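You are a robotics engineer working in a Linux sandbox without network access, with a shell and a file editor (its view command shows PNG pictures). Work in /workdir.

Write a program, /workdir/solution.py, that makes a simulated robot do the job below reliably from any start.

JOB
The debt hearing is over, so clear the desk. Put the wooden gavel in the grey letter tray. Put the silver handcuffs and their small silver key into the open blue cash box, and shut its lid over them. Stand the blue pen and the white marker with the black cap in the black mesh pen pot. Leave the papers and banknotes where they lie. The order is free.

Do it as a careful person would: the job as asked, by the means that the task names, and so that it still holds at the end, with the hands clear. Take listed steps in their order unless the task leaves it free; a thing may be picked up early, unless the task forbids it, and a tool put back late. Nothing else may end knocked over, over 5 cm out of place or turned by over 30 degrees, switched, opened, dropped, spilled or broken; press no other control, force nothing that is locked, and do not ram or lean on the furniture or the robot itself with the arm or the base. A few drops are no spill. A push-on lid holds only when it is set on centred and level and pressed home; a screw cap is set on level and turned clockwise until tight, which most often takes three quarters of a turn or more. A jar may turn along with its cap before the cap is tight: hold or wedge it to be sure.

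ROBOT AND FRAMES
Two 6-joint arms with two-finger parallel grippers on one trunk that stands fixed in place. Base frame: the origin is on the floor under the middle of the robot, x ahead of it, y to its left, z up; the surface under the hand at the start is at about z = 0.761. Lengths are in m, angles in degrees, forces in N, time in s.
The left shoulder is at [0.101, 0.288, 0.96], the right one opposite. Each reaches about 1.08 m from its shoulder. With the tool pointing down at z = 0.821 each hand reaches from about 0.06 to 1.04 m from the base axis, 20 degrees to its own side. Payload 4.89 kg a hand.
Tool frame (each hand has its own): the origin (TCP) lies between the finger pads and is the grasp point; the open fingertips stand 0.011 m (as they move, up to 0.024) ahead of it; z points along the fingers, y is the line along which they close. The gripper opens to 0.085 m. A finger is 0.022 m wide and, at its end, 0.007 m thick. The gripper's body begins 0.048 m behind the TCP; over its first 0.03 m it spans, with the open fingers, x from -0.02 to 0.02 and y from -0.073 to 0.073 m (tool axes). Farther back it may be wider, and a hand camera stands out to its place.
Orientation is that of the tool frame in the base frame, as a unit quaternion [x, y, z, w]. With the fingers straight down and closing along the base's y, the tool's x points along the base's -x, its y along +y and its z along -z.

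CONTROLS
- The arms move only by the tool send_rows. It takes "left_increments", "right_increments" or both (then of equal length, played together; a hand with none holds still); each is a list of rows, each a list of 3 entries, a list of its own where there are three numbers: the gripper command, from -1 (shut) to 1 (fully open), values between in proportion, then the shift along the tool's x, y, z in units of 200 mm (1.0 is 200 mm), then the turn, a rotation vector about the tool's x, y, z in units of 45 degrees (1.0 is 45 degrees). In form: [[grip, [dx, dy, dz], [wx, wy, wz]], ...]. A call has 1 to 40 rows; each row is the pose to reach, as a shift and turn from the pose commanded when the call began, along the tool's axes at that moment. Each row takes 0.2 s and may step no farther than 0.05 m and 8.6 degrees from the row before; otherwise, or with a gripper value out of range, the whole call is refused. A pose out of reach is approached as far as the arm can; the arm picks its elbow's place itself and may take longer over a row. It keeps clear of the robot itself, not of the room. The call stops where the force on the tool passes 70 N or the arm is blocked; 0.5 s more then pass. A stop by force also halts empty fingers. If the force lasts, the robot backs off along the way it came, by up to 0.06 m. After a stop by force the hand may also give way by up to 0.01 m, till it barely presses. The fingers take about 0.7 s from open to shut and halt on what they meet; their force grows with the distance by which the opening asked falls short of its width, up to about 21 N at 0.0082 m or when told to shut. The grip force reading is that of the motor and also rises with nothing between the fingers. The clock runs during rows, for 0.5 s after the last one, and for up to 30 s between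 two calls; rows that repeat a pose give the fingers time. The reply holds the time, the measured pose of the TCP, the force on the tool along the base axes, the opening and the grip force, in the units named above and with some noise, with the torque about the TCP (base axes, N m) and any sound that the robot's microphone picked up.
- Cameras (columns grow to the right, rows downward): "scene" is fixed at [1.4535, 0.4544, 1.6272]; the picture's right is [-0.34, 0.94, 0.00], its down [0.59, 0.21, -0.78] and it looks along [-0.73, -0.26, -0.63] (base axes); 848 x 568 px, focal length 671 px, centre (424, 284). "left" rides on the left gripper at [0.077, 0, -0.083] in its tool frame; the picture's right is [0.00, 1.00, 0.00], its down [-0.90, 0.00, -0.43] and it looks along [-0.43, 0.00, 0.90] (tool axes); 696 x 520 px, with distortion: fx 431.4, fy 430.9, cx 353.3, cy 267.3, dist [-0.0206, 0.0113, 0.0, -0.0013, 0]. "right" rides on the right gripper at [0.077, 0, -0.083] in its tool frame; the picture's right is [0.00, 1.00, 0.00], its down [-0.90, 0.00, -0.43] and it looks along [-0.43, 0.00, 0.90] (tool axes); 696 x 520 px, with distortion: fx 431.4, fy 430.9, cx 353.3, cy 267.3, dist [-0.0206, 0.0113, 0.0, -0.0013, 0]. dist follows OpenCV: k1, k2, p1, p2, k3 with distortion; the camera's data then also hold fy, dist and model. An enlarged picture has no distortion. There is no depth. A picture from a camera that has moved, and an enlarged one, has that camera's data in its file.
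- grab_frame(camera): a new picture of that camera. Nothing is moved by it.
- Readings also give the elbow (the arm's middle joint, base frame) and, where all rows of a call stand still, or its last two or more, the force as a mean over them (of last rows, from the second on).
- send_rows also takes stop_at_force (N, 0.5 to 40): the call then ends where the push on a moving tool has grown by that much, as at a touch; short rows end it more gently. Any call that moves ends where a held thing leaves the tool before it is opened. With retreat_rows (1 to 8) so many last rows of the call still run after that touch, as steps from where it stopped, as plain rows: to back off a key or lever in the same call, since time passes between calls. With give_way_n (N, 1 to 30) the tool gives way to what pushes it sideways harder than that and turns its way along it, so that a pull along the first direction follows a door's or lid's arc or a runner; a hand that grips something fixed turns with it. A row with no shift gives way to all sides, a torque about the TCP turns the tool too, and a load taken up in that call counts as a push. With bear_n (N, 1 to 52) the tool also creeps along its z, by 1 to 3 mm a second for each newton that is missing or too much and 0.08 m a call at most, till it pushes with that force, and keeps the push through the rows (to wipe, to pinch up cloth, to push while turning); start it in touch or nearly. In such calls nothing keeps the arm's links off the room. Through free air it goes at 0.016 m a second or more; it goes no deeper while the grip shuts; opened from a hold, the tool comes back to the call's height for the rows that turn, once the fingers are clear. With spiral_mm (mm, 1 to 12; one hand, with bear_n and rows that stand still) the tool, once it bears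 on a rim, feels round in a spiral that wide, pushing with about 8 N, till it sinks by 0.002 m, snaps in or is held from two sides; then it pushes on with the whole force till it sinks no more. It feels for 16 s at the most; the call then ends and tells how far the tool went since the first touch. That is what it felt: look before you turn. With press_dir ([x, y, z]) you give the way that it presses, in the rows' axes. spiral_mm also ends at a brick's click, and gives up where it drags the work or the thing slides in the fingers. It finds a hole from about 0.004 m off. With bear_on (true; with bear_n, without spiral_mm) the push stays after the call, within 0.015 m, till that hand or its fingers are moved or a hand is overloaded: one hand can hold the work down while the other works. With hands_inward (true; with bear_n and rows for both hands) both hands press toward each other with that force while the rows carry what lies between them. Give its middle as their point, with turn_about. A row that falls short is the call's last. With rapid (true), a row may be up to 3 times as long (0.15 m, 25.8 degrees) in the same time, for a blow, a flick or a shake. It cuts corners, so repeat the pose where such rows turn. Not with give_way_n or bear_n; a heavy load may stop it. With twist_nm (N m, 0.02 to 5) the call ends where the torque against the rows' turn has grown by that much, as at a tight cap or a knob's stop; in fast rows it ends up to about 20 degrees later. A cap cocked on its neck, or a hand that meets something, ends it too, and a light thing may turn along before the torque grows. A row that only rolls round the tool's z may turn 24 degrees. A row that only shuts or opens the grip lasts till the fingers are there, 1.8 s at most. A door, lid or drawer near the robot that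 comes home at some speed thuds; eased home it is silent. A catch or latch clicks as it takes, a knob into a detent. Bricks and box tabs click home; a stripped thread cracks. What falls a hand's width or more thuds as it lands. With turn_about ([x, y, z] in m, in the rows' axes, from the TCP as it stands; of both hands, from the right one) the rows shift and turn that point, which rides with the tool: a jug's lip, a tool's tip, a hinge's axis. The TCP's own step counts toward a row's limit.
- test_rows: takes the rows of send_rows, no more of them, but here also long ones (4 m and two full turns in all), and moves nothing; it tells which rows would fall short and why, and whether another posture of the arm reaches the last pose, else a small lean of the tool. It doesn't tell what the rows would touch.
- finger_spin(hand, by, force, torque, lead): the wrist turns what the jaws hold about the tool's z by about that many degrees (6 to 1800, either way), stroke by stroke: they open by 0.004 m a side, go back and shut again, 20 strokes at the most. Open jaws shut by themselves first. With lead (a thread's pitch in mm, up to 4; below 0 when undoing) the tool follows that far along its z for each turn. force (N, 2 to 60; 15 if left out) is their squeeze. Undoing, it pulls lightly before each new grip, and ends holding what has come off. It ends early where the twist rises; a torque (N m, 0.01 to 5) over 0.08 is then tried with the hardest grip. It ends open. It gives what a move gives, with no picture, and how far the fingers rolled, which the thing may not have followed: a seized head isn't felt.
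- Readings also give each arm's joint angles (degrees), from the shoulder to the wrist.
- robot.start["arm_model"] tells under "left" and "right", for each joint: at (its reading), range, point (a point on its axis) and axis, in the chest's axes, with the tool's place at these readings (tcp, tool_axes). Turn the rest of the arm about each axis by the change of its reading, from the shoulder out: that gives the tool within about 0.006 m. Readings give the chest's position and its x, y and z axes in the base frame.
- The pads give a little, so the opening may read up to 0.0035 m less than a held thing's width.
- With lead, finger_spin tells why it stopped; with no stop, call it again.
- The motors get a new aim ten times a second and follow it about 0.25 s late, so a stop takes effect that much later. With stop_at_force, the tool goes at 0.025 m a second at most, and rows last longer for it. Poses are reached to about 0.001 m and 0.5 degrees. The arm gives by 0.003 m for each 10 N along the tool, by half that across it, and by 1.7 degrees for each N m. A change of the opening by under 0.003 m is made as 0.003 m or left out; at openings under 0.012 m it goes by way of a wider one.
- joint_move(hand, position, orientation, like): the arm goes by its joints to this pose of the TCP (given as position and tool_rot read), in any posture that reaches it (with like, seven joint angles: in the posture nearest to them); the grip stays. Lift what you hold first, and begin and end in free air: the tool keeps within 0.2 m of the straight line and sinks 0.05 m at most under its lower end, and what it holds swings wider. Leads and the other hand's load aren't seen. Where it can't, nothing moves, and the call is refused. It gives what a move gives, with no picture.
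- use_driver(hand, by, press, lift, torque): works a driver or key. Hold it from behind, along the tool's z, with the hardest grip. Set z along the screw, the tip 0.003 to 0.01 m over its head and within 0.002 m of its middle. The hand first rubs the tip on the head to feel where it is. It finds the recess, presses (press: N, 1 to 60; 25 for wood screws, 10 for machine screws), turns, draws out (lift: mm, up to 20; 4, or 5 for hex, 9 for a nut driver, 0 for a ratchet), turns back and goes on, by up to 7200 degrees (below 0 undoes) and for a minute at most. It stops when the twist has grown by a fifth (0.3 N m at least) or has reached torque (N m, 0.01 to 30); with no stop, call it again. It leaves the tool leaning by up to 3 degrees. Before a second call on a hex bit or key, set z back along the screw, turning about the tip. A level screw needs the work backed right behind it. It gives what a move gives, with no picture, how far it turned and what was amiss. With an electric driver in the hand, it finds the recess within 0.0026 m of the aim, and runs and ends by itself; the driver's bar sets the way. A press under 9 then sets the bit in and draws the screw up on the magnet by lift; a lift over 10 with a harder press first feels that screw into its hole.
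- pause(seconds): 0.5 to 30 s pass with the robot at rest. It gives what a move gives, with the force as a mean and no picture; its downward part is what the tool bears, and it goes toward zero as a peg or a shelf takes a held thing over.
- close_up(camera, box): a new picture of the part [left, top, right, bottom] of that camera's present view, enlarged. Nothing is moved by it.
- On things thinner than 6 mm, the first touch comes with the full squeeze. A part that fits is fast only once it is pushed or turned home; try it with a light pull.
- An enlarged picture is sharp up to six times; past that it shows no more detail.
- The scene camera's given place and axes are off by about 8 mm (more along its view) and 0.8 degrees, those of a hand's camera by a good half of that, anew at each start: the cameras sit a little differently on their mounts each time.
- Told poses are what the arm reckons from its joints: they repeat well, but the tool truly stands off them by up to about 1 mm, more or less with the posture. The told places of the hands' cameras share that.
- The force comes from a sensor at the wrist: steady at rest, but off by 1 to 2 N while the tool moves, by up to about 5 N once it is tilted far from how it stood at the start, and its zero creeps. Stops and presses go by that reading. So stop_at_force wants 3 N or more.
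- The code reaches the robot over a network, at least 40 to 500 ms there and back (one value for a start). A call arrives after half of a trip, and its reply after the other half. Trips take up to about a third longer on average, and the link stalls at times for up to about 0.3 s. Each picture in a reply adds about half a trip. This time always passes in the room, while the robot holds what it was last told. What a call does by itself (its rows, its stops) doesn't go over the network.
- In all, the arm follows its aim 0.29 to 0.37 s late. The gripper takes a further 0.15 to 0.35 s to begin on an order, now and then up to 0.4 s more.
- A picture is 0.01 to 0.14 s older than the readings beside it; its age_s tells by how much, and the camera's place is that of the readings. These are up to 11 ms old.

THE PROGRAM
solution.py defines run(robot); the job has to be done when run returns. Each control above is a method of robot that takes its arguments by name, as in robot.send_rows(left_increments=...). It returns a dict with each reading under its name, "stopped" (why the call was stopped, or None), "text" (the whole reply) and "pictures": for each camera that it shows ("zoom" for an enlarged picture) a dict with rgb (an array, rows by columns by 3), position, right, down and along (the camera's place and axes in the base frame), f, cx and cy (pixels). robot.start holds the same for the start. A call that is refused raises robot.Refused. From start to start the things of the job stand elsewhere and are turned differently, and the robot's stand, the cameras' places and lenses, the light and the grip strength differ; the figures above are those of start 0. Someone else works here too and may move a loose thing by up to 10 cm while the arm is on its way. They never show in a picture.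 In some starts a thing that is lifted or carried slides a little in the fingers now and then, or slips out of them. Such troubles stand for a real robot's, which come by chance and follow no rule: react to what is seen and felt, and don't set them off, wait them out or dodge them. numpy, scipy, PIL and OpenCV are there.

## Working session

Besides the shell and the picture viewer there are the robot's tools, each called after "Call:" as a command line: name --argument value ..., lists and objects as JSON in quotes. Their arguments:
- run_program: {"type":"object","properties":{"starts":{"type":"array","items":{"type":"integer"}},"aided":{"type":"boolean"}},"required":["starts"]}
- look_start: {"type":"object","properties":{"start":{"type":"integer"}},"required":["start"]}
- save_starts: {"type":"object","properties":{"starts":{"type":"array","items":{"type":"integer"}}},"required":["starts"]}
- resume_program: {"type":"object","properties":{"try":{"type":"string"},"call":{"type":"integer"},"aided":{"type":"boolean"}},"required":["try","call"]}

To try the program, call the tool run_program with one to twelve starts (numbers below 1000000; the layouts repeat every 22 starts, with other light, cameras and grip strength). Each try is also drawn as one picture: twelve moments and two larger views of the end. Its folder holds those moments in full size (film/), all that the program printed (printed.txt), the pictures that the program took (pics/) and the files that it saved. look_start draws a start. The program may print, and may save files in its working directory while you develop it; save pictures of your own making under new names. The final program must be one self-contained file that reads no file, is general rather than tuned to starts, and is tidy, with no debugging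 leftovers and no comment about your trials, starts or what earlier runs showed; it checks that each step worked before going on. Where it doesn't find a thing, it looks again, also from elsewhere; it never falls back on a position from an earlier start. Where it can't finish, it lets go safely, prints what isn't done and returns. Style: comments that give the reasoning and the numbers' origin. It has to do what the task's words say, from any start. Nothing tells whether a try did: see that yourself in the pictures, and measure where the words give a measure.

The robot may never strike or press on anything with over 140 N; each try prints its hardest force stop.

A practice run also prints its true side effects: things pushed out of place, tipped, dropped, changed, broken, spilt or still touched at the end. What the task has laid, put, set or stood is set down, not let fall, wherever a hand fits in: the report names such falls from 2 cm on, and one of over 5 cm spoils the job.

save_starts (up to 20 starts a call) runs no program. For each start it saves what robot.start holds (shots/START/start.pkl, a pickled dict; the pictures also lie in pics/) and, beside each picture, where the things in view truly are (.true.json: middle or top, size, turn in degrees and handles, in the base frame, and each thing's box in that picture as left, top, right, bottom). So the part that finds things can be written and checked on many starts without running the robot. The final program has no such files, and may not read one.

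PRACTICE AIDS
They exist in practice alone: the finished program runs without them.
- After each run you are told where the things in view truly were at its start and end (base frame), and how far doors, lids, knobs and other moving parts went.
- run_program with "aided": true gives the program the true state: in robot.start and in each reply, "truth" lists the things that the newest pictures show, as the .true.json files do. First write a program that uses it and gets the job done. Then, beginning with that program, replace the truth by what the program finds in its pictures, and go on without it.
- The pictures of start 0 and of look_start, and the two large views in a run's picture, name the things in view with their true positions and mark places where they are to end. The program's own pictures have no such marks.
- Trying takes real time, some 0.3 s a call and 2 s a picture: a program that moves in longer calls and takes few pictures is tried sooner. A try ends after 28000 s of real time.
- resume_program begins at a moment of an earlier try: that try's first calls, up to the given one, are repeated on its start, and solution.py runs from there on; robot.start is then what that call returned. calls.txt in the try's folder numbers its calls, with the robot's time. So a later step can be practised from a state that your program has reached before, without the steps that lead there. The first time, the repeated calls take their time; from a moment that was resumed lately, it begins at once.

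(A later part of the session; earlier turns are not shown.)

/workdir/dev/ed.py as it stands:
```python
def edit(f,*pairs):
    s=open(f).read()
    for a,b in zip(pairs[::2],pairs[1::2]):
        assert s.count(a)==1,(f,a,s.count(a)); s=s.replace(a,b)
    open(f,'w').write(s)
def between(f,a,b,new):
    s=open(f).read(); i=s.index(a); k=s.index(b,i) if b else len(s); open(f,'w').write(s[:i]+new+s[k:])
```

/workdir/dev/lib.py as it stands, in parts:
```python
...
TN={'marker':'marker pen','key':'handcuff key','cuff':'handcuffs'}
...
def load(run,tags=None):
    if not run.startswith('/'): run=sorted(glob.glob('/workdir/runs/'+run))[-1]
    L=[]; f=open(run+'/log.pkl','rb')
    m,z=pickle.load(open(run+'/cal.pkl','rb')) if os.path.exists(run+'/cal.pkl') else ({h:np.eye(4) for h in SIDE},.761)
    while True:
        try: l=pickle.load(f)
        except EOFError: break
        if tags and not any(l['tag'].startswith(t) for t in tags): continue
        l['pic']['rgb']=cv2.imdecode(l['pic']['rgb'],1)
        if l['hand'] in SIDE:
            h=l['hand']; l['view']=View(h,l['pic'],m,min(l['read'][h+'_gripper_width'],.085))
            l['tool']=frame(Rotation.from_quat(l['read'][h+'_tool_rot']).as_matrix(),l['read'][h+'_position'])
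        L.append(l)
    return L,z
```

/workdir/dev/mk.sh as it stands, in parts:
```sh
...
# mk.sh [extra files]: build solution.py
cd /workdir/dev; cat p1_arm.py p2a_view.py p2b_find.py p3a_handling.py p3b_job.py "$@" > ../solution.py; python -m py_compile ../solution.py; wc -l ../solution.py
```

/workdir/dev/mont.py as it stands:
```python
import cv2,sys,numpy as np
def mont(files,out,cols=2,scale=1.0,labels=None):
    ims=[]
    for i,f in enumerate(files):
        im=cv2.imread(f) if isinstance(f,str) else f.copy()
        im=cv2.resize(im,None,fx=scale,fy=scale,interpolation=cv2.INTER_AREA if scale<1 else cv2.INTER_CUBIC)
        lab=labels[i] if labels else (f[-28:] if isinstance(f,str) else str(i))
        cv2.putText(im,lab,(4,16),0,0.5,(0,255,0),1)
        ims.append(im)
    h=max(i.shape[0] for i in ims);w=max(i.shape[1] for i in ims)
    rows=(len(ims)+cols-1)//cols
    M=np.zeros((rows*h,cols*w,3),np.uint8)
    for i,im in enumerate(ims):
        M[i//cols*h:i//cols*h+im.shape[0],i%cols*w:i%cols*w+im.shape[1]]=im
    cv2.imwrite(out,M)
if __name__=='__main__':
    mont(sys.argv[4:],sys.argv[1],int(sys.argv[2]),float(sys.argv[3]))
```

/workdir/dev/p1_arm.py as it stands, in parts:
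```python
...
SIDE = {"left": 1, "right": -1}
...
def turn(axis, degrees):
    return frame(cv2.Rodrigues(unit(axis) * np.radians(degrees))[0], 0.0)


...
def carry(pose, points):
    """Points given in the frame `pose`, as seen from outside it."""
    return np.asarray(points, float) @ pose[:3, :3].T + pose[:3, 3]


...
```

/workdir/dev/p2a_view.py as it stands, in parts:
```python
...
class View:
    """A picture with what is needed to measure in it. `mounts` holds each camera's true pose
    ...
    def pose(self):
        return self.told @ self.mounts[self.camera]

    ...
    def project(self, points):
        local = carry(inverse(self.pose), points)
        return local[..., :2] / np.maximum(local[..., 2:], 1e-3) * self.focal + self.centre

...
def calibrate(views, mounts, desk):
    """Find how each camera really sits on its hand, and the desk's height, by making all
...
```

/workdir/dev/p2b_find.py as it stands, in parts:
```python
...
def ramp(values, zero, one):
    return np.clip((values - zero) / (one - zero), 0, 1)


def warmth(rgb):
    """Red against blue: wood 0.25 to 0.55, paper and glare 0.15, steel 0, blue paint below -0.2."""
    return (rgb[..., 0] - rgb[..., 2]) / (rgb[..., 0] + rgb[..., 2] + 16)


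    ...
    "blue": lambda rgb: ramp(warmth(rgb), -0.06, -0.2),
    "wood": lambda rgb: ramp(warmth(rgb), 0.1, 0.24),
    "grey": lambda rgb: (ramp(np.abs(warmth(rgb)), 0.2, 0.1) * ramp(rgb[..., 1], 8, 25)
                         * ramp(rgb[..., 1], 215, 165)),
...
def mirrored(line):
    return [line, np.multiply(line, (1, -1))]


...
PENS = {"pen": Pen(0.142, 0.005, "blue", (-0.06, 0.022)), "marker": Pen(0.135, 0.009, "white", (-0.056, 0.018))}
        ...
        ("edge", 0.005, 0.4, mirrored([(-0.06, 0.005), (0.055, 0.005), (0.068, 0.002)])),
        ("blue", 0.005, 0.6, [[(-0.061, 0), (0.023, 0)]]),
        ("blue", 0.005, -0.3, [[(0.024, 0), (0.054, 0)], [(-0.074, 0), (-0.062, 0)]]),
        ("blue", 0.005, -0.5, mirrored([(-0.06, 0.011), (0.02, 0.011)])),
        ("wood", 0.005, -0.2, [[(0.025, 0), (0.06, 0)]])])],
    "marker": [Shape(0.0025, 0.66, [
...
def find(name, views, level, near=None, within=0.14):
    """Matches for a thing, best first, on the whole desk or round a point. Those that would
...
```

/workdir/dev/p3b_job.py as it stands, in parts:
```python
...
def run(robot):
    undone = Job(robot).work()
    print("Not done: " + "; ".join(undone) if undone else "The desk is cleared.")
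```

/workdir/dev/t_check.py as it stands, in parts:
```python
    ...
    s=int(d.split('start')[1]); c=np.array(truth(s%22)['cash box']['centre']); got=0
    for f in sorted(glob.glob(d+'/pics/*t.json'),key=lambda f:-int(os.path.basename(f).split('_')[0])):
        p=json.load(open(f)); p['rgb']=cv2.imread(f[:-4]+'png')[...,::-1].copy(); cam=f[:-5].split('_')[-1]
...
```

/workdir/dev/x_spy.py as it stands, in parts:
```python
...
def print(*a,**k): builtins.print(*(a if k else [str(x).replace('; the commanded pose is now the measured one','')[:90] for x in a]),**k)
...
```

```bash
cd /workdir/dev; cat t_find.py; cat t_stand2.py; cat p2a_view.py | head -120
```

```text
from lib import *
from multiprocessing import Pool
cv2.setNumThreads(1)
# t_find.py names mode runs... ; mode: s survey, n near pairs + single views
SHAPES.update({k+' cuff'+('' if f>0 else '-'):v for (k,f),v in CUFFS.items()})
def truths(T,n,z):
    if 'cuff' not in n: return [true_pose(T,n,z)]
    t=T['handcuffs']; P=shift(*t['centre'][:2],z)@turn(Z,t['yaw'])
    return [P@shift(.099,.021)@turn(Z,-79.4),P@shift(-.011,.006)@turn(Z,-36.1)][n.startswith('long'):2-n.startswith('round')]
def rate(n,V,T,z,near,count):
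    Ps=truths(T,n,z); S=SHAPES[n]; S.least=0; t=T.get(TN.get(n,'handcuffs' if 'cuff' in n else n)); lev=z
    if near and n=='key': lev=t['centre'][2]-.002
    M=S.find(V,lev,Ps[0][:3,3] if near else None,count=count); good=[];bad=[]
    for m in M:
        P=min(Ps,key=lambda P:apart(P,m.pose)[0]); d=np.linalg.norm((P-m.pose)[:2,3]); a=apart(P,m.pose)[1]*(n!='pen pot')
        if (d<.012 and a<25) or d>S.radius: (good if d<.012 else bad).append((m.score,d*1000,a,m.pose[:2,3].round(2)))
    return (' '.join('%.2f(%.1f,%.0f)'%g[:3] for g in good) or 'MISS')+'/'+('%.2f'%bad[0][0]+(str(bad[0][3])+('' if bad[0][1]>60 else '~') if not good or bad[0][0]>good[-1][0]-.1 else '') if bad else '-')
def one(run):
    out=[]; t=time.time()
    if 's' in mode:
        L,z=load(run,['start','survey']); V=[l['view'] for l in L if 'view' in l]
        out+=[rate(n,V,L[-1]['truth'],z,False,6) for n in names]
    for n in names:
      if 'n' in mode:
        L,z=load(run,['take '+('handcuffs' if 'cuff' in n else n)]); L=[l for l in L if 'view' in l][:3]
        if len(L)==3: out+=['N',rate(n,[l['view'] for l in L[:2]],L[1]['truth'],z,True,4),'H',rate(n,[L[2]['view']],L[2]['truth'],z,True,4)]
    return run.split('/')[-1][2:].replace('_start','/')+' '+' '.join(out)+' %.0fs'%(time.time()-t)
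if __name__=='__main__':
    names=sys.argv[1].split(','); mode=sys.argv[2]
    runs=[r for g in sys.argv[3:] or ['011*','012*'] for r in sorted(glob.glob('/workdir/runs/'+g))]
    with Pool(2) as p: print('\n'.join(p.map(one,runs,1)))
from lib import *
ims=[];lab=[]
for a in sys.argv[1:]:
    run,n,name=a.split(':'); n=int(n)
    L,z=load(run,['marker','pen']); ls=[l for l in L if 'view' in l and l['n']<=n][-2:]; V=[l['view'] for l in ls]; T=ls[-1]['truth']
    pot=find('pen pot',V,z,np.array(T['pen pot']['centre']),.02)[0].pose; m=find_standing(name,V,pot); Ln,r=PENS[name][:2]
    for v in V:
        im=v.rgb[...,::-1].copy(); p=v.project(carry(m.pose,[(-Ln/2,0,r),(Ln/2,0,r)])).astype(int); cv2.line(im,tuple(p[0]),tuple(p[1]),(0,255,0),1)
        c=v.project(pot[:3,3]+[0,0,.08]); ims.append(cv2.getRectSubPix(im,(260,260),tuple(map(float,c)))); lab.append(a[9:]+' %.2f'%m.score)
mont(ims,'/workdir/dev/m1.png',4,1,lab)

# ---------------------------------------------------------------------------
# Pictures and the calibration of the hand cameras
# ---------------------------------------------------------------------------

class Grid:
    """A raster over the desk: columns run along x, rows along y."""

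    def __init__(self, low, high, step):
        self.low, self.step = np.asarray(low[:2], float), step
        columns, rows = np.ceil((np.asarray(high[:2]) - self.low) / step).astype(int) + 1
        self.shape = (int(rows), int(columns))

    def place(self, column, row):
        return self.low + self.step * np.stack([column, row], -1)


class View:
    """A picture with what is needed to measure in it. `mounts` holds each camera's true pose
    in its told one, and `opening` is the gap between the fingers that a hand's camera sees."""

    def __init__(self, camera, picture, mounts, opening=None):
        self.camera, self.mounts, self.rgb = camera, mounts, picture["rgb"]
        axes = np.column_stack([picture[axis] for axis in ("right", "down", "along")])
        self.told = frame(axes, picture["position"])
        self.focal = np.array([picture["f"], picture.get("fy", picture["f"])])
        self.centre = np.array([picture["cx"], picture["cy"]])
        self.lens = np.array([[self.focal[0], 0, self.centre[0]],
                              [0, self.focal[1], self.centre[1]], [0, 0, 1]])
        if "dist" in picture:
            maps = cv2.initUndistortRectifyMap(self.lens, np.asarray(picture["dist"], float), None,
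                                               self.lens, self.rgb.shape[1::-1], cv2.CV_32FC1)
            self.rgb = cv2.remap(self.rgb, *maps, cv2.INTER_CUBIC, borderMode=cv2.BORDER_REPLICATE)
        self.clear = np.ones(self.rgb.shape[:2], np.uint8)
        if camera in SIDE:
            self.hide_fingers(opening)

    @property
    def pose(self):
        return self.told @ self.mounts[self.camera]

    def hide_fingers(self, opening):
        """Set `clear` to 0 where the picture shows the hand itself."""
        half, tip = opening / 2, tip_reach(opening)
        # Cross-sections of a finger from tip to knuckle: half width, inner y, outer y, z.
        cuts = [(0.011, half, half + 0.008, tip), (0.011, half, half + 0.013, tip - 0.018),
                (0.011, half, half + 0.015, tip - 0.04), (0.015, half, half + 0.02, tip - 0.043),
                (0.015, half - 0.002, half + 0.035, tip - 0.05),
                (0.015, half / 2, half / 2 + 0.052, -0.06)]
        into_camera = inverse(CAMERA @ self.mounts[self.camera])
        for side, pair in itertools.product((-1, 1), zip(cuts, cuts[1:])):
            corners = [(x, side * y, z) for wide, inner, outer, z in pair
                       for x in (-wide, wide) for y in (inner, outer)]
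            local = carry(into_camera, corners)
            pixels = local[:, :2] / local[:, 2:] * self.focal + self.centre
            cv2.fillConvexPoly(self.clear, cv2.convexHull(pixels.astype(np.int32)), 0)
        # Until the mount is calibrated the fingers may be 5 mm, some 20 pixels, elsewhere.
        rim = 41 if np.array_equal(self.mounts[self.camera], np.eye(4)) else 11
        self.clear = cv2.erode(self.clear, np.ones((rim, rim), np.uint8))

    def project(self, points):
        local = carry(inverse(self.pose), points)
        return local[..., :2] / np.maximum(local[..., 2:], 1e-3) * self.focal + self.centre

    def sample(self, image, points):
        """The image's values where the points appear; 0 outside the picture."""
        pixels = self.project(points)
        return ndimage.map_coordinates(image, [pixels[..., 1], pixels[..., 0]], order=1)

    def flatten(self, grid, height):
        """The picture laid onto the level plane at this height, as if seen from straight
        above, and for each cell the side of a picture pixel there (inf where unseen)."""
        plane = np.array([[grid.step, 0, grid.low[0]], [0, grid.step, grid.low[1]],
                          [0, 0, height], [0, 0, 1]])
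        warp = self.lens @ (inverse(self.pose) @ plane)[:3]
        drop = self.pose[2, 3] - height
        shrink = grid.step * self.focal[0] / max(drop, 0.05)
        source = self.rgb.astype(np.float32)
        if shrink > 1.3:  # else the wood's grain would alias into false edges
            source = cv2.GaussianBlur(source, (0, 0), 0.35 * shrink)
        size, mode = grid.shape[::-1], cv2.INTER_LINEAR | cv2.WARP_INVERSE_MAP
        rgb = cv2.warpPerspective(source, warp, size, flags=mode, borderMode=cv2.BORDER_REPLICATE)
        seen = cv2.warpPerspective(self.clear, warp, size, flags=mode)
        rows, columns = np.ogrid[:grid.shape[0], :grid.shape[1]]
        depth = (warp[2, 0] * columns + warp[2, 1] * rows + warp[2, 2]).astype(np.float32)
        seen = (cv2.erode(seen, np.ones((3, 3), np.uint8)) > 0) & (depth > 0.03) & (depth < 2 * drop)
        return rgb, np.where(seen, depth / np.float32(self.focal[0]), np.float32(np.inf))


def blur(image, sigma):
    return cv2.GaussianBlur(image, (0, 0), sigma)


def tie_points(views, desk):
    """Patches of the desk's grain and print that two views have in common: the views'
    numbers, where each puts the patch, and a 2 x 2 weight (along the grain a patch
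    is placed far less surely than across it)."""
    grid = Grid(DESK_LOW, DESK_HIGH, 0.00125)
    half, reach = 18, 20  # cells; 25 mm covers the cameras' told errors and the desk's height
    textures, usable = [], []
    for view in views:
        rgb, size = view.flatten(grid, desk)
        light = np.log(rgb.mean(2) + 20)
        textures.append(np.clip(blur(light, 0.8) - blur(light, 3), -0.06, 0.06))
        seen = ((size < 0.002) & (blur(rgb.mean(2), 5) > 15)).astype(np.uint8)
        usable.append(cv2.erode(seen, np.ones((2 * half + 9,) * 2, np.uint8)))
    ties, edge = [], half + reach
    for first, second in itertools.combinations(range(len(views)), 2):
        both = (usable[first] & usable[second])[edge:-edge:32, edge:-edge:32]
        for row, column in np.argwhere(both) * 32 + edge:
            patch = textures[first][row - half:row + half + 1, column - half:column + half + 1]
            area = textures[second][row - edge:row + edge + 1, column - edge:column + edge + 1]
            match = cv2.matchTemplate(area, patch, cv2.TM_CCOEFF_NORMED)
            _, best, _, (u, v) = cv2.minMaxLoc(match[1:-1, 1:-1])
            top = match[v:v + 3, u:u + 3]
            twist = (top[0, 2] + top[2, 0] - top[0, 0] - top[2, 2]) / 4
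            sharpness = np.array([[2 * best - top[1, 0] - top[1, 2], twist],
                                  [twist, 2 * best - top[0, 1] - top[2, 1]]])
            if best < 0.6 or np.linalg.eigvalsh(sharpness)[0] < 0.003:
                continue
```

```bash
cd /workdir/dev; cat > t_pens.py <<'E'
"""collects true and false pen/marker matches in pairs of close views, with a flattened patch of each view"""
from lib import *
import json
from multiprocessing import Pool
cv2.setNumThreads(1)
def aim(v,z):
    d=(v.pose@turn(X,10))[:3,2]; return v.pose[:3,3]+d*(z-v.pose[2,3])/d[2]
def patch(v,P,h):
    x,y=np.meshgrid(np.arange(-.11,.11,.0011),np.arange(-.033,.033,.0011)); pts=carry(P,np.dstack([x,y,0*x+h]))
    px=v.project(pts).astype(np.float32)
    return cv2.remap(v.rgb,px[...,0],px[...,1],cv2.INTER_LINEAR),cv2.remap(v.clear,px[...,0],px[...,1],cv2.INTER_NEAREST)
def one(run):
    out=[]
    if os.path.exists(run+'/log.pkl'):
        L,z=load(run); L=[l for l in L if 'view' in l and l['tag'] not in('start','survey')]
    else:
        m={c:np.eye(4) for c in (*SIDE,'scene')}; L=[]
        for f in sorted(glob.glob(run+'/pics/*t.json'))[2:]:
            p=json.load(open(f)); p['rgb']=cv2.imread(f[:-4]+'png')[...,::-1].copy()
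            L.append(dict(view=View(f[:-5].split('_')[-1],p,m,0),n=int(os.path.basename(f)[:3]),truth=None,tag='?'))
        z=calibrate([l['view'] for l in L[:10]],m,.761); L=[l for l in L if l['n']>315]
    for a,b in zip(L,L[1:]):
        p,q=aim(a['view'],z),aim(b['view'],z)
        if np.linalg.norm(p-q)>.1: continue
        for name in PENS:
            V=[a['view'],b['view']]; M=find(name,V,z+.001,q)
            if b['truth']:
                c=np.array(b['truth'][TN.get(name,name)]['centre'])
                if np.linalg.norm(c-a['truth'][TN.get(name,name)]['centre'])>.003: continue
            else: c=np.zeros(3)
            good=[m for m in M if np.linalg.norm(m.pose[:3,3]-c)<.02 and np.linalg.norm(c-q)<.05]; bad=[m for m in M if np.linalg.norm((m.pose[:3,3]-c)[:2])>(.13 if c[2]<z+.04 else 0)]
            for kind,ms in ((1,good),(0,bad)):
                for m in ms[:1]: out.append(dict(name=name,true=kind,score=m.score,run=run.split('/')[-1],n=b['n'],tag=b['tag'],pos=m.pose[:2,3],patches=[patch(v,m.pose,PENS[name].radius) for v in V] if kind or m.score>.7 else None))
    return out
if __name__=='__main__':
    runs=[r for g in sys.argv[1:] for r in sorted(glob.glob('/workdir/runs/'+g))]
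    R=sum(Pool(2).map(one,runs,1),[]); pickle.dump(R,open('/tmp/pens.pkl','wb'))
    for name in PENS:
        print(name,'true',np.sort([r['score'] for r in R if r['name']==name and r['true']]).round(2).tolist())
        print(name,'false',sum(r['name']==name and not r['true'] for r in R),[(round(float(r['score']),2),r['run'][-4:],r['n']) for r in sorted(R,key=lambda r:-r['score']) if r['name']==name and not r['true']][:25])
E
time python t_pens.py '024_start3020' '017*' '018*' '019*' '020*' '023*'
```

```text
pen true [1.0, 1.05, 1.07, 1.08, 1.08, 1.09, 1.1, 1.11, 1.11, 1.11, 1.13, 1.13, 1.14, 1.16, 1.16, 1.18, 1.19, 1.19, 1.19, 1.19, 1.19, 1.19, 1.19, 1.2, 1.21, 1.21, 1.22, 1.22, 1.22, 1.22, 1.22, 1.23, 1.23, 1.23, 1.24, 1.24, 1.24, 1.25, 1.25, 1.25, 1.25, 1.26, 1.26, 1.27, 1.27, 1.27, 1.28, 1.28, 1.28, 1.28, 1.29, 1.29, 1.29, 1.29, 1.29, 1.29, 1.29, 1.29, 1.3, 1.3, 1.3, 1.3, 1.3, 1.3, 1.3, 1.31, 1.31, 1.31, 1.31, 1.31, 1.31, 1.32, 1.32, 1.32, 1.32, 1.32, 1.32, 1.32, 1.33, 1.33, 1.33, 1.33, 1.33, 1.33, 1.33, 1.33, 1.33, 1.33, 1.34, 1.34, 1.34, 1.34, 1.35, 1.35, 1.35, 1.36, 1.36, 1.36, 1.36, 1.36, 1.37, 1.39, 1.4, 1.4]
pen false 2033 [(1.31, '1024', 964), (1.29, '1021', 76), (1.26, 'rt51', 170), (1.24, 't238', 101), (1.22, '2010', 272), (1.2, '1021', 71), (1.18, '1022', 115), (1.17, '1031', 1369), (1.17, '1021', 582), (1.16, '1031', 1350), (1.15, '3020', 433), (1.15, 'rt45', 174), (1.15, '3020', 504), (1.14, 't234', 241), (1.13, '1027', 110), (1.12, 'rt53', 117), (1.12, '1021', 238), (1.12, '1024', 1101), (1.11, 'rt52', 170), (1.1, '3020', 537), (1.1, '3020', 598), (1.1, '3020', 322), (1.1, '1016', 235), (1.1, 'rt52', 161), (1.09, 't224', 128)]
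marker true [0.89, 0.96, 0.98, 1.03, 1.03, 1.04, 1.06, 1.06, 1.07, 1.07, 1.07, 1.07, 1.09, 1.09, 1.09, 1.1, 1.1, 1.12, 1.13, 1.14, 1.14, 1.14, 1.14, 1.14, 1.14, 1.15, 1.15, 1.15, 1.15, 1.15, 1.16, 1.16, 1.17, 1.17, 1.17, 1.18, 1.19, 1.19, 1.2, 1.2, 1.2, 1.21, 1.21, 1.22, 1.22, 1.23, 1.23, 1.23, 1.23, 1.23, 1.23, 1.23, 1.23, 1.24, 1.24, 1.24, 1.25, 1.25, 1.25, 1.25, 1.25, 1.25, 1.26, 1.26, 1.26, 1.26, 1.26, 1.27, 1.27, 1.27, 1.27, 1.28, 1.28, 1.28, 1.28, 1.29, 1.29, 1.29, 1.3, 1.3, 1.3, 1.3, 1.31, 1.31, 1.31, 1.31, 1.31, 1.31, 1.31, 1.32, 1.32, 1.32, 1.32, 1.32, 1.32, 1.32, 1.32, 1.32, 1.32, 1.32, 1.33, 1.33, 1.33, 1.33, 1.33, 1.33, 1.34, 1.34, 1.34, 1.34, 1.34, 1.35, 1.35, 1.35, 1.36, 1.37, 1.37, 1.37, 1.37, 1.38, 1.38, 1.39, 1.39, 1.4, 1.42]
marker false 2193 [(1.09, '1020', 177), (1.07, '1019', 359), (1.06, '1031', 1233), (1.06, '1020', 172), (1.04, '1027', 71), (1.03, 't238', 179), (1.03, 't238', 203), (1.02, 't224', 204), (1.02, '1021', 463), (1.02, '2008', 115), (1.02, 'rt47', 606), (1.01, 'rt52', 50), (1.01, '1019', 925), (0.99, '1019', 489), (0.99, '2003', 365), (0.98, '1021', 1097), (0.98, '1023', 355), (0.98, '2014', 106), (0.98, 't230', 68), (0.98, '1016', 108), (0.98, '1018', 158), (0.98, 'rt47', 780), (0.98, '1023', 313), (0.98, 'rt56', 119), (0.97, '1021', 752)]
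real	5m30.614s
user	10m39.254s
sys	0m5.094s
```

```bash
cd /workdir/dev; cat > t_pens2.py <<'E'
from lib import *
R=pickle.load(open('/tmp/pens.pkl','rb')); name=sys.argv[1]
F=sorted([r for r in R if r['name']==name and not r['true']],key=lambda r:-r['score'])[:28]
T=sorted([r for r in R if r['name']==name and r['true']],key=lambda r:r['score']); T=T[:21]+T[-7:]
ims=[np.vstack([p[0] for p in r['patches']])[...,::-1] for r in F+T]; ims=[(255*(i/255)**.7).astype(np.uint8) for i in ims]
mont(ims,'/workdir/dev/m1.png',7,1,['%d %.2f'%(r['true'],r['score']) for r in F+T])
E
python t_pens2.py pen; cp m1.png m2.png; python t_pens2.py marker
```

```text
(no output)
```

View /workdir/dev/m2.png

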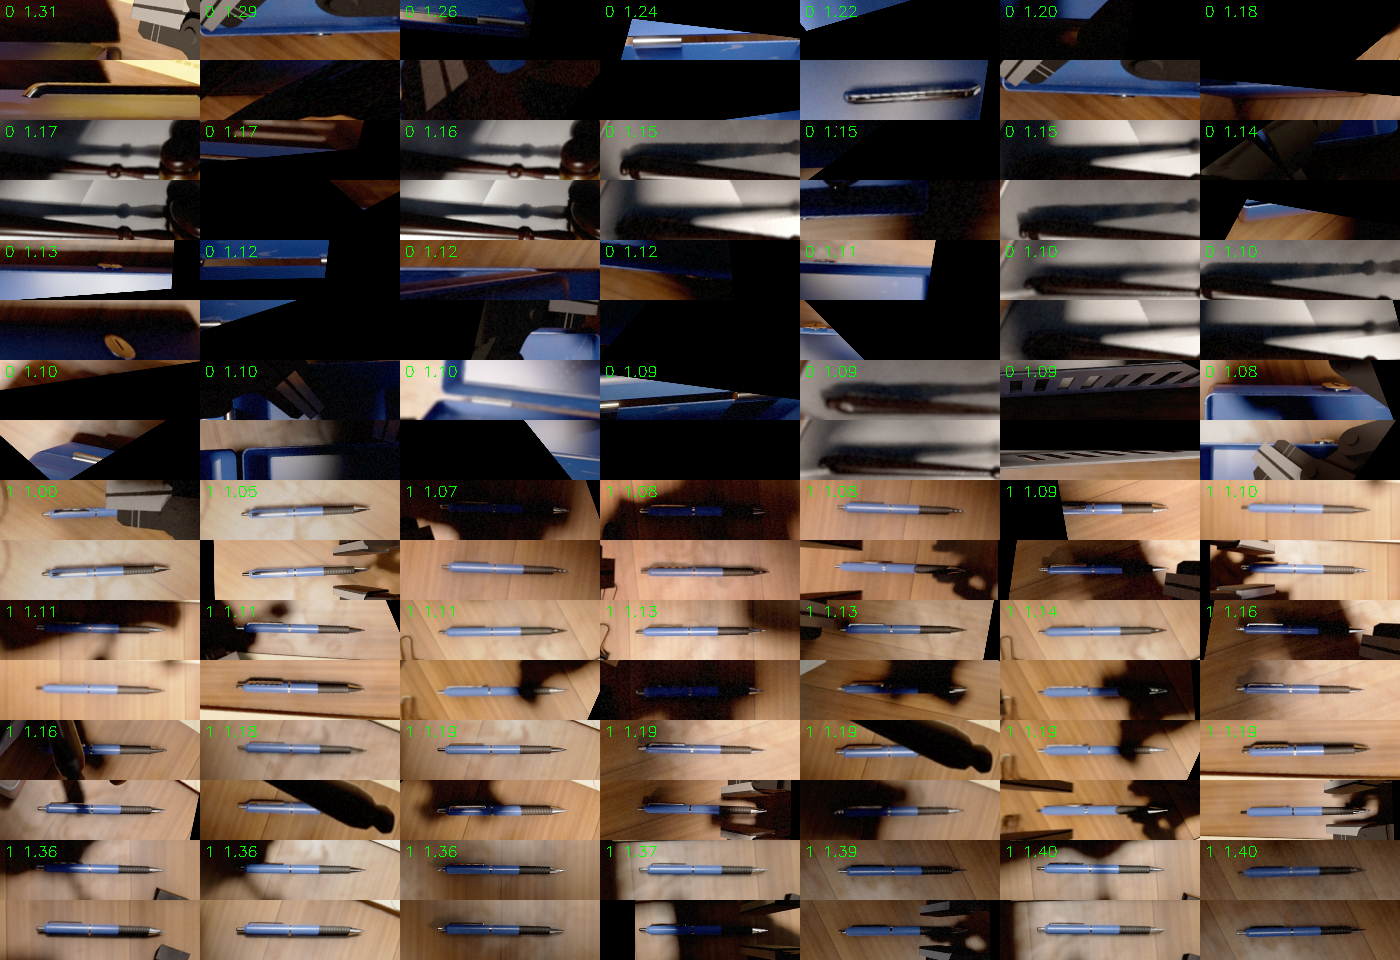

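View /workdir/dev/m1.png

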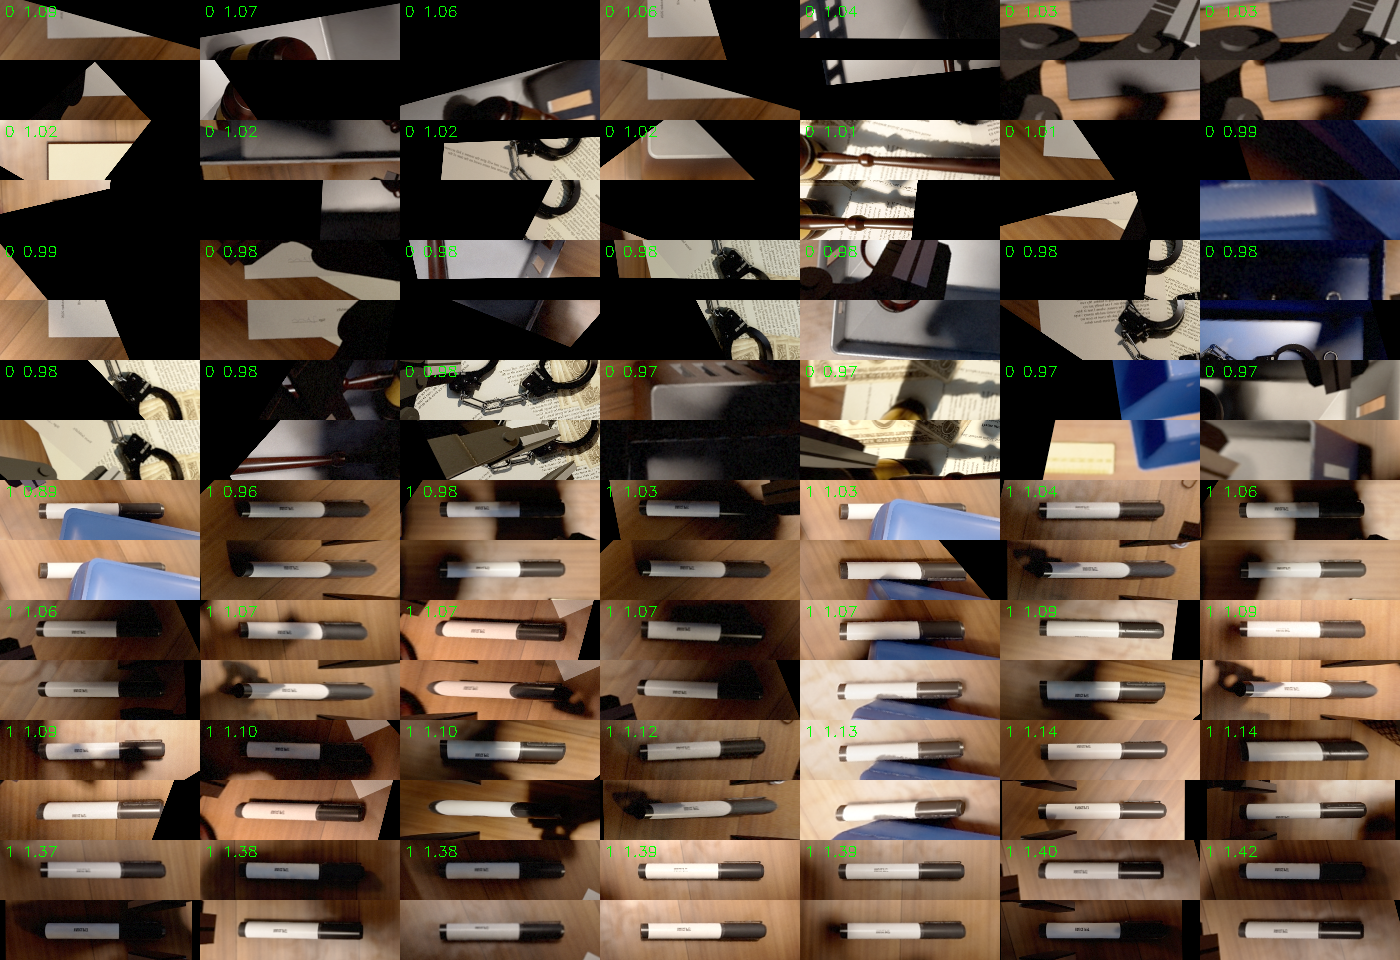

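```bash
cd /workdir/dev; cat > t_pens3.py <<'E'
from lib import *
R=pickle.load(open('/tmp/pens.pkl','rb'))
def stats(r):
    o=[]
    for im,cl in r['patches']:
        s=im[28:33,45:120].astype(float)[cl[28:33,45:120]>0]
        if len(s)<200: continue
        o.append((np.median(warmth(s)),np.median((s[:,2]-s[:,1])/(s[:,2]+s[:,1]+16)),np.median(s[:,2])))
    return o
T=np.array([s for r in R if r['name']=='pen' and r['true'] for s in stats(r)])
print(np.percentile(T,[0,1,3,10,25,50,90],axis=0).round(2))
print(T[np.argsort(T[:,1])[:14]].round(2).tolist())
for r in sorted([r for r in R if r['name']=='pen' and not r['true'] and r['score']>.93],key=lambda r:-r['score']):
    s=stats(r)
    if len(s)==2 and max(s[0][0],s[1][0])<-.08: print(round(r['score'],2),r['run'][-4:],r['n'],r['tag'],np.round(s,2).tolist())
E
python t_pens3.py
```

```text
[[-6.500e-01  1.000e-02  7.000e+00]
 [-6.400e-01  1.100e-01  1.306e+01]
 [-6.100e-01  1.200e-01  2.318e+01]
 [-5.700e-01  1.500e-01  3.120e+01]
 [-4.400e-01  1.800e-01  6.050e+01]
 [-3.400e-01  2.100e-01  1.150e+02]
 [-2.100e-01  4.700e-01  1.820e+02]]
[[0.04, 0.01, 68.0], [-0.09, 0.08, 129.0], [-0.13, 0.11, 18.0], [-0.15, 0.11, 194.0], [-0.15, 0.12, 119.0], [-0.16, 0.12, 194.0], [-0.16, 0.12, 203.0], [-0.15, 0.12, 112.0], [-0.15, 0.12, 112.0], [-0.16, 0.13, 180.0], [-0.17, 0.13, 143.0], [-0.19, 0.14, 200.0], [-0.18, 0.14, 149.0], [-0.21, 0.14, 147.0]]
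1.17 1031 1369 pen [[-0.14, 0.09, 17.0], [-0.19, 0.12, 13.0]]
1.16 1031 1350 pen [[-0.11, 0.08, 27.0], [-0.19, 0.12, 17.0]]
1.15 3020 433 ? [[-0.21, 0.14, 12.0], [-0.21, 0.12, 14.0]]
1.15 3020 504 ? [[-0.18, 0.11, 9.0], [-0.2, 0.12, 13.0]]
1.13 1027 110 key [[-0.31, 0.3, 34.0], [-0.09, 0.1, 4.0]]
1.1 3020 537 ? [[-0.17, 0.12, 12.0], [-0.17, 0.11, 11.0]]
1.1 3020 598 ? [[-0.2, 0.12, 13.0], [-0.19, 0.12, 10.0]]
1.09 3020 534 ? [[-0.19, 0.13, 12.0], [-0.17, 0.12, 11.0]]
1.07 3020 465 ? [[-0.17, 0.13, 10.0], [-0.12, 0.1, 7.0]]
1.06 3020 581 ? [[-0.17, 0.11, 13.0], [-0.19, 0.12, 16.0]]
1.05 3020 528 ? [[-0.2, 0.12, 18.0], [-0.2, 0.13, 12.0]]
1.05 t224 269 handcuffs [[-0.11, 0.1, 3.0], [-0.23, 0.22, 62.0]]
1.04 3020 462 ? [[-0.11, 0.09, 8.0], [-0.2, 0.14, 9.0]]
1.03 1031 998 pen [[-0.16, 0.11, 23.0], [-0.14, 0.09, 23.0]]
1.03 3020 486 ? [[-0.26, 0.14, 17.0], [-0.2, 0.13, 11.0]]
1.03 t241 150 handcuffs [[-0.41, 0.38, 17.0], [-0.29, 0.25, 8.0]]
1.03 3020 456 ? [[-0.19, 0.12, 10.0], [-0.19, 0.11, 13.0]]
1.02 rt59 68 gavel [[-0.17, 0.12, 16.0], [-0.2, 0.13, 11.0]]
1.02 3020 453 ? [[-0.18, 0.11, 12.0], [-0.2, 0.13, 9.0]]
1.02 3020 540 ? [[-0.15, 0.11, 12.0], [-0.19, 0.12, 14.0]]
1.02 3020 531 ? [[-0.2, 0.12, 14.0], [-0.18, 0.12, 12.0]]
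1.01 3020 524 ? [[-0.19, 0.12, 9.0], [-0.2, 0.11, 18.0]]
1.01 3020 468 ? [[-0.14, 0.11, 8.0], [-0.19, 0.12, 11.0]]
1.01 3020 520 ? [[-0.19, 0.12, 8.0], [-0.19, 0.12, 10.0]]
1.01 3020 578 ? [[-0.14, 0.1, 15.0], [-0.17, 0.11, 14.0]]
1.0 3020 571 ? [[-0.19, 0.11, 14.0], [-0.17, 0.12, 12.0]]
0.99 3020 568 ? [[-0.17, 0.11, 14.0], [-0.17, 0.1, 15.0]]
0.99 3020 543 ? [[-0.18, 0.11, 16.0], [-0.19, 0.11, 12.0]]
0.99 1013 164 lid [[-0.43, 0.41, 14.0], [-0.38, 0.37, 12.0]]
0.98 1029 191 gavel [[-0.28, 0.25, 13.0], [-0.18, 0.19, 23.0]]
0.98 t240 127 key [[-0.52, 0.47, 20.0], [-0.58, 0.49, 32.0]]
0.97 t224 291 handcuffs [[-0.45, 0.43, 16.0], [-0.43, 0.42, 16.0]]
0.97 1020 245 pen [[-0.12, 0.09, 10.0], [-0.14, 0.1, 12.0]]
0.97 1018 161 handcuffs [[-0.16, 0.13, 4.0], [-0.52, 0.38, 58.0]]
0.97 3020 415 ? [[-0.17, 0.12, 11.0], [-0.2, 0.12, 14.0]]
0.97 1016 183 handcuffs [[-0.41, 0.39, 15.0], [-0.17, 0.18, 6.0]]
0.97 rt45 177 handcuffs [[-0.44, 0.41, 18.0], [-0.11, 0.09, 3.0]]
0.96 1016 238 handcuffs [[-0.34, 0.33, 13.0], [-0.57, 0.39, 49.0]]
0.96 1031 1233 pen [[-0.15, 0.11, 19.0], [-0.11, 0.08, 14.0]]
0.96 3020 562 ? [[-0.19, 0.12, 14.0], [-0.14, 0.1, 13.0]]
0.96 rt52 148 handcuffs [[-0.68, 0.48, 68.0], [-0.7, 0.51, 57.0]]
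0.96 rt51 68 gavel [[-0.26, 0.16, 26.0], [-0.3, 0.18, 18.0]]
0.96 1022 189 key [[-0.18, 0.25, 32.5], [-0.24, 0.35, 26.0]]
0.96 1024 313 gavel [[-0.44, 0.32, 53.0], [-0.1, 0.05, 2.0]]
0.95 1031 1593 pen [[-0.14, 0.1, 20.0], [-0.12, 0.09, 23.0]]
0.95 t230 68 gavel [[-0.3, 0.22, 14.0], [-0.25, 0.2, 13.0]]
0.95 t224 392 lid [[-0.45, 0.44, 18.0], [-0.44, 0.39, 21.0]]
0.95 2003 120 key [[-0.45, 0.38, 54.0], [-0.65, 0.47, 47.0]]
0.95 rt51 151 handcuffs [[-0.62, 0.48, 38.0], [-0.71, 0.51, 50.0]]
0.95 1024 559 gavel [[-0.3, 0.28, 10.0], [-0.21, 0.23, 57.0]]
0.95 1023 307 marker [[-0.34, 0.24, 27.0], [-0.12, 0.11, 48.0]]
0.95 t224 150 key [[-0.34, 0.27, 59.0], [-0.29, 0.24, 32.0]]
0.95 1019 750 gavel [[-0.17, 0.13, 8.0], [-0.18, 0.14, 21.0]]
0.94 1018 188 marker [[-0.18, 0.19, 89.0], [-0.32, 0.19, 193.0]]
0.94 1016 155 handcuffs [[-0.31, 0.3, 40.0], [-0.14, 0.1, 3.0]]
0.94 1024 437 gavel [[-0.47, 0.33, 39.0], [-0.17, 0.16, 6.0]]
0.94 1018 233 pen [[-0.18, 0.2, 95.0], [-0.32, 0.19, 199.0]]
```

```bash
cd /workdir/dev; cp /tmp/pens.pkl /tmp/pens0.pkl; python - <<'E'
from ed import *
edit('p2b_find.py','''    "wood": lambda rgb: ramp(warmth(rgb), 0.1, 0.24),
''','''    # On grey, a shadow has some 8 levels more blue than red, and the gavel's is shaped like a pen.
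    "rich blue": lambda rgb: ramp(warmth(rgb + np.float32([8, 0, 0])), -0.04, -0.17),
    "wood": lambda rgb: ramp(warmth(rgb), 0.1, 0.24),
''','''        ("blue", 0.005, 0.6, [[(-0.061, 0), (0.023, 0)]]),
        ("blue", 0.005, -0.3, [[(0.024, 0), (0.054, 0)], [(-0.074, 0), (-0.062, 0)]]),
        ("blue", 0.005, -0.5, mirrored([(-0.06, 0.011), (0.02, 0.011)])),
''','''        ("rich blue", 0.005, 0.6, [[(-0.061, 0), (0.023, 0)]]),
        ("rich blue", 0.005, -0.45, [[(0.024, 0), (0.054, 0)], [(-0.074, 0), (-0.062, 0)]]),
        ("rich blue", 0.005, -0.5, mirrored([(-0.06, 0.011), (0.02, 0.011)])),
''')
E
sed -i 's/for name in PENS:/for name in os.environ.get("N","pen,marker").split(","):/' t_pens.py; time N=pen python t_pens.py '024_start3020' '017*' '018*' '019*' '020*' '023*'; python t_pens3.py | tail -n +9 | head -12
```

```text
pen true [0.86, 0.99, 1.01, 1.03, 1.03, 1.05, 1.06, 1.06, 1.08, 1.08, 1.08, 1.11, 1.11, 1.11, 1.11, 1.13, 1.13, 1.13, 1.14, 1.15, 1.15, 1.15, 1.16, 1.16, 1.16, 1.17, 1.17, 1.19, 1.19, 1.19, 1.2, 1.2, 1.21, 1.21, 1.21, 1.22, 1.23, 1.23, 1.23, 1.23, 1.23, 1.23, 1.23, 1.24, 1.24, 1.24, 1.25, 1.25, 1.25, 1.26, 1.26, 1.27, 1.27, 1.27, 1.27, 1.27, 1.28, 1.28, 1.28, 1.28, 1.28, 1.29, 1.29, 1.29, 1.29, 1.29, 1.29, 1.3, 1.3, 1.3, 1.3, 1.3, 1.3, 1.3, 1.3, 1.3, 1.3, 1.31, 1.31, 1.31, 1.31, 1.31, 1.32, 1.32, 1.32, 1.32, 1.32, 1.32, 1.33, 1.33, 1.33, 1.33, 1.33, 1.33, 1.34, 1.34, 1.34, 1.35, 1.35, 1.35, 1.36, 1.39, 1.39, 1.4]
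pen false 2034 [(1.42, '1021', 476), (1.28, '1021', 76), (1.25, '1021', 71), (1.23, 'rt56', 101), (1.23, 't230', 166), (1.21, '1024', 313), (1.2, '2010', 272), (1.17, 'rt45', 184), (1.16, 't238', 101), (1.16, 'rt57', 145), (1.16, 'rt53', 117), (1.15, '1024', 1177), (1.15, '1027', 110), (1.15, 't234', 241), (1.15, 'rt52', 170), (1.14, 't230', 119), (1.13, 't234', 166), (1.12, '1024', 961), (1.12, 't224', 272), (1.11, 'rt45', 193), (1.11, '1021', 257), (1.11, 'rt55', 104), (1.11, '1013', 161), (1.1, '1014', 171), (1.1, '2003', 149)]
1.21 1024 313 gavel [[-0.45, 0.31, 66.0], [-0.1, 0.05, 2.0]]
1.11 1013 161 lid [[-0.25, 0.2, 67.0], [-0.1, 0.06, 2.0]]
1.1 t230 172 lid [[-0.16, 0.11, 3.0], [-0.53, 0.49, 31.0]]
1.1 1024 437 gavel [[-0.47, 0.44, 16.0], [-0.36, 0.31, 10.0]]
1.09 t234 154 handcuffs [[-0.31, 0.23, 91.0], [-0.38, 0.31, 61.0]]
1.09 2003 120 key [[-0.48, 0.39, 54.0], [-0.65, 0.47, 47.0]]
1.09 1029 206 gavel [[-0.62, 0.57, 31.0], [-0.11, 0.05, 2.0]]
1.08 rt56 146 lid [[-0.64, 0.56, 37.0], [-0.57, 0.5, 25.0]]
1.08 t224 269 handcuffs [[-0.1, 0.09, 3.0], [-0.24, 0.21, 60.0]]
1.07 1029 203 gavel [[-0.6, 0.56, 37.0], [-0.59, 0.56, 28.0]]
1.06 2003 184 lid [[-0.57, 0.55, 26.0], [-0.62, 0.58, 33.0]]
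1.05 rt45 190 handcuffs [[-0.53, 0.47, 28.0], [-0.09, 0.09, 2.0]]
real	3m11.942s
user	6m8.413s
sys	0m4.297s
```

```bash
cd /workdir/dev; python - <<'E'
from ed import *
edit('p2b_find.py','''        ("rich blue", 0.005, -0.45, [[(0.024''','''        ("blue", 0.005, -0.3, [[(0.024''','''        ("rich blue", 0.005, -0.5, mirr''','''        ("blue", 0.005, -0.5, mirr''',"-0.04, -0.17)","-0.03, -0.15)")
E
time N=pen python t_pens.py '024_start3020' '017*' '018*' '019*' '020*' '023*'; python t_pens3.py | tail -n +9 | head -22
```

```text
pen true [1.0, 1.02, 1.04, 1.06, 1.06, 1.07, 1.08, 1.1, 1.11, 1.12, 1.12, 1.12, 1.14, 1.15, 1.15, 1.16, 1.16, 1.16, 1.16, 1.18, 1.18, 1.18, 1.18, 1.18, 1.19, 1.19, 1.2, 1.2, 1.2, 1.21, 1.21, 1.21, 1.22, 1.23, 1.24, 1.24, 1.24, 1.24, 1.25, 1.25, 1.25, 1.25, 1.25, 1.26, 1.26, 1.26, 1.26, 1.26, 1.26, 1.27, 1.27, 1.28, 1.28, 1.28, 1.28, 1.28, 1.28, 1.29, 1.3, 1.3, 1.3, 1.3, 1.3, 1.3, 1.3, 1.3, 1.31, 1.31, 1.31, 1.31, 1.31, 1.31, 1.31, 1.31, 1.31, 1.31, 1.32, 1.32, 1.32, 1.32, 1.32, 1.32, 1.32, 1.32, 1.33, 1.33, 1.33, 1.33, 1.33, 1.33, 1.33, 1.34, 1.34, 1.34, 1.34, 1.35, 1.35, 1.35, 1.36, 1.36, 1.37, 1.39, 1.4, 1.4]
pen false 2032 [(1.4, '1021', 476), (1.29, '1021', 76), (1.24, 't238', 101), (1.21, '1022', 115), (1.2, '1021', 71), (1.17, '2010', 272), (1.17, 't234', 241), (1.12, 'rt53', 117), (1.11, 'rt52', 170), (1.11, '1021', 582), (1.11, '1021', 238), (1.11, 't234', 154), (1.1, 'rt52', 161), (1.09, 't224', 128), (1.09, 't224', 131), (1.08, 't220', 77), (1.08, '1031', 640), (1.06, 't224', 272), (1.06, '1013', 161), (1.06, '1014', 171), (1.06, 't234', 160), (1.06, 't230', 166), (1.05, 't224', 260), (1.05, '1014', 174), (1.05, '1021', 257)]
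1.11 t234 154 handcuffs [[-0.35, 0.24, 91.0], [-0.38, 0.33, 56.0]]
1.06 1013 161 lid [[-0.26, 0.2, 67.0], [-0.1, 0.06, 2.0]]
1.05 t224 269 handcuffs [[-0.1, 0.09, 3.0], [-0.21, 0.21, 62.0]]
1.01 1024 313 gavel [[-0.45, 0.31, 61.0], [-0.1, 0.05, 2.0]]
0.96 rt52 148 handcuffs [[-0.68, 0.48, 68.0], [-0.7, 0.51, 57.0]]
0.96 1018 233 pen [[-0.17, 0.2, 96.0], [-0.32, 0.19, 199.0]]
0.95 1027 198 lid [[-0.51, 0.27, 106.0], [-0.55, 0.29, 116.0]]
0.94 rt57 145 handcuffs [[-0.67, 0.53, 44.0], [-0.31, 0.31, 9.0]]
0.94 1018 161 handcuffs [[-0.16, 0.13, 4.0], [-0.52, 0.38, 58.0]]
real	3m11.931s
user	6m8.761s
sys	0m5.574s
```

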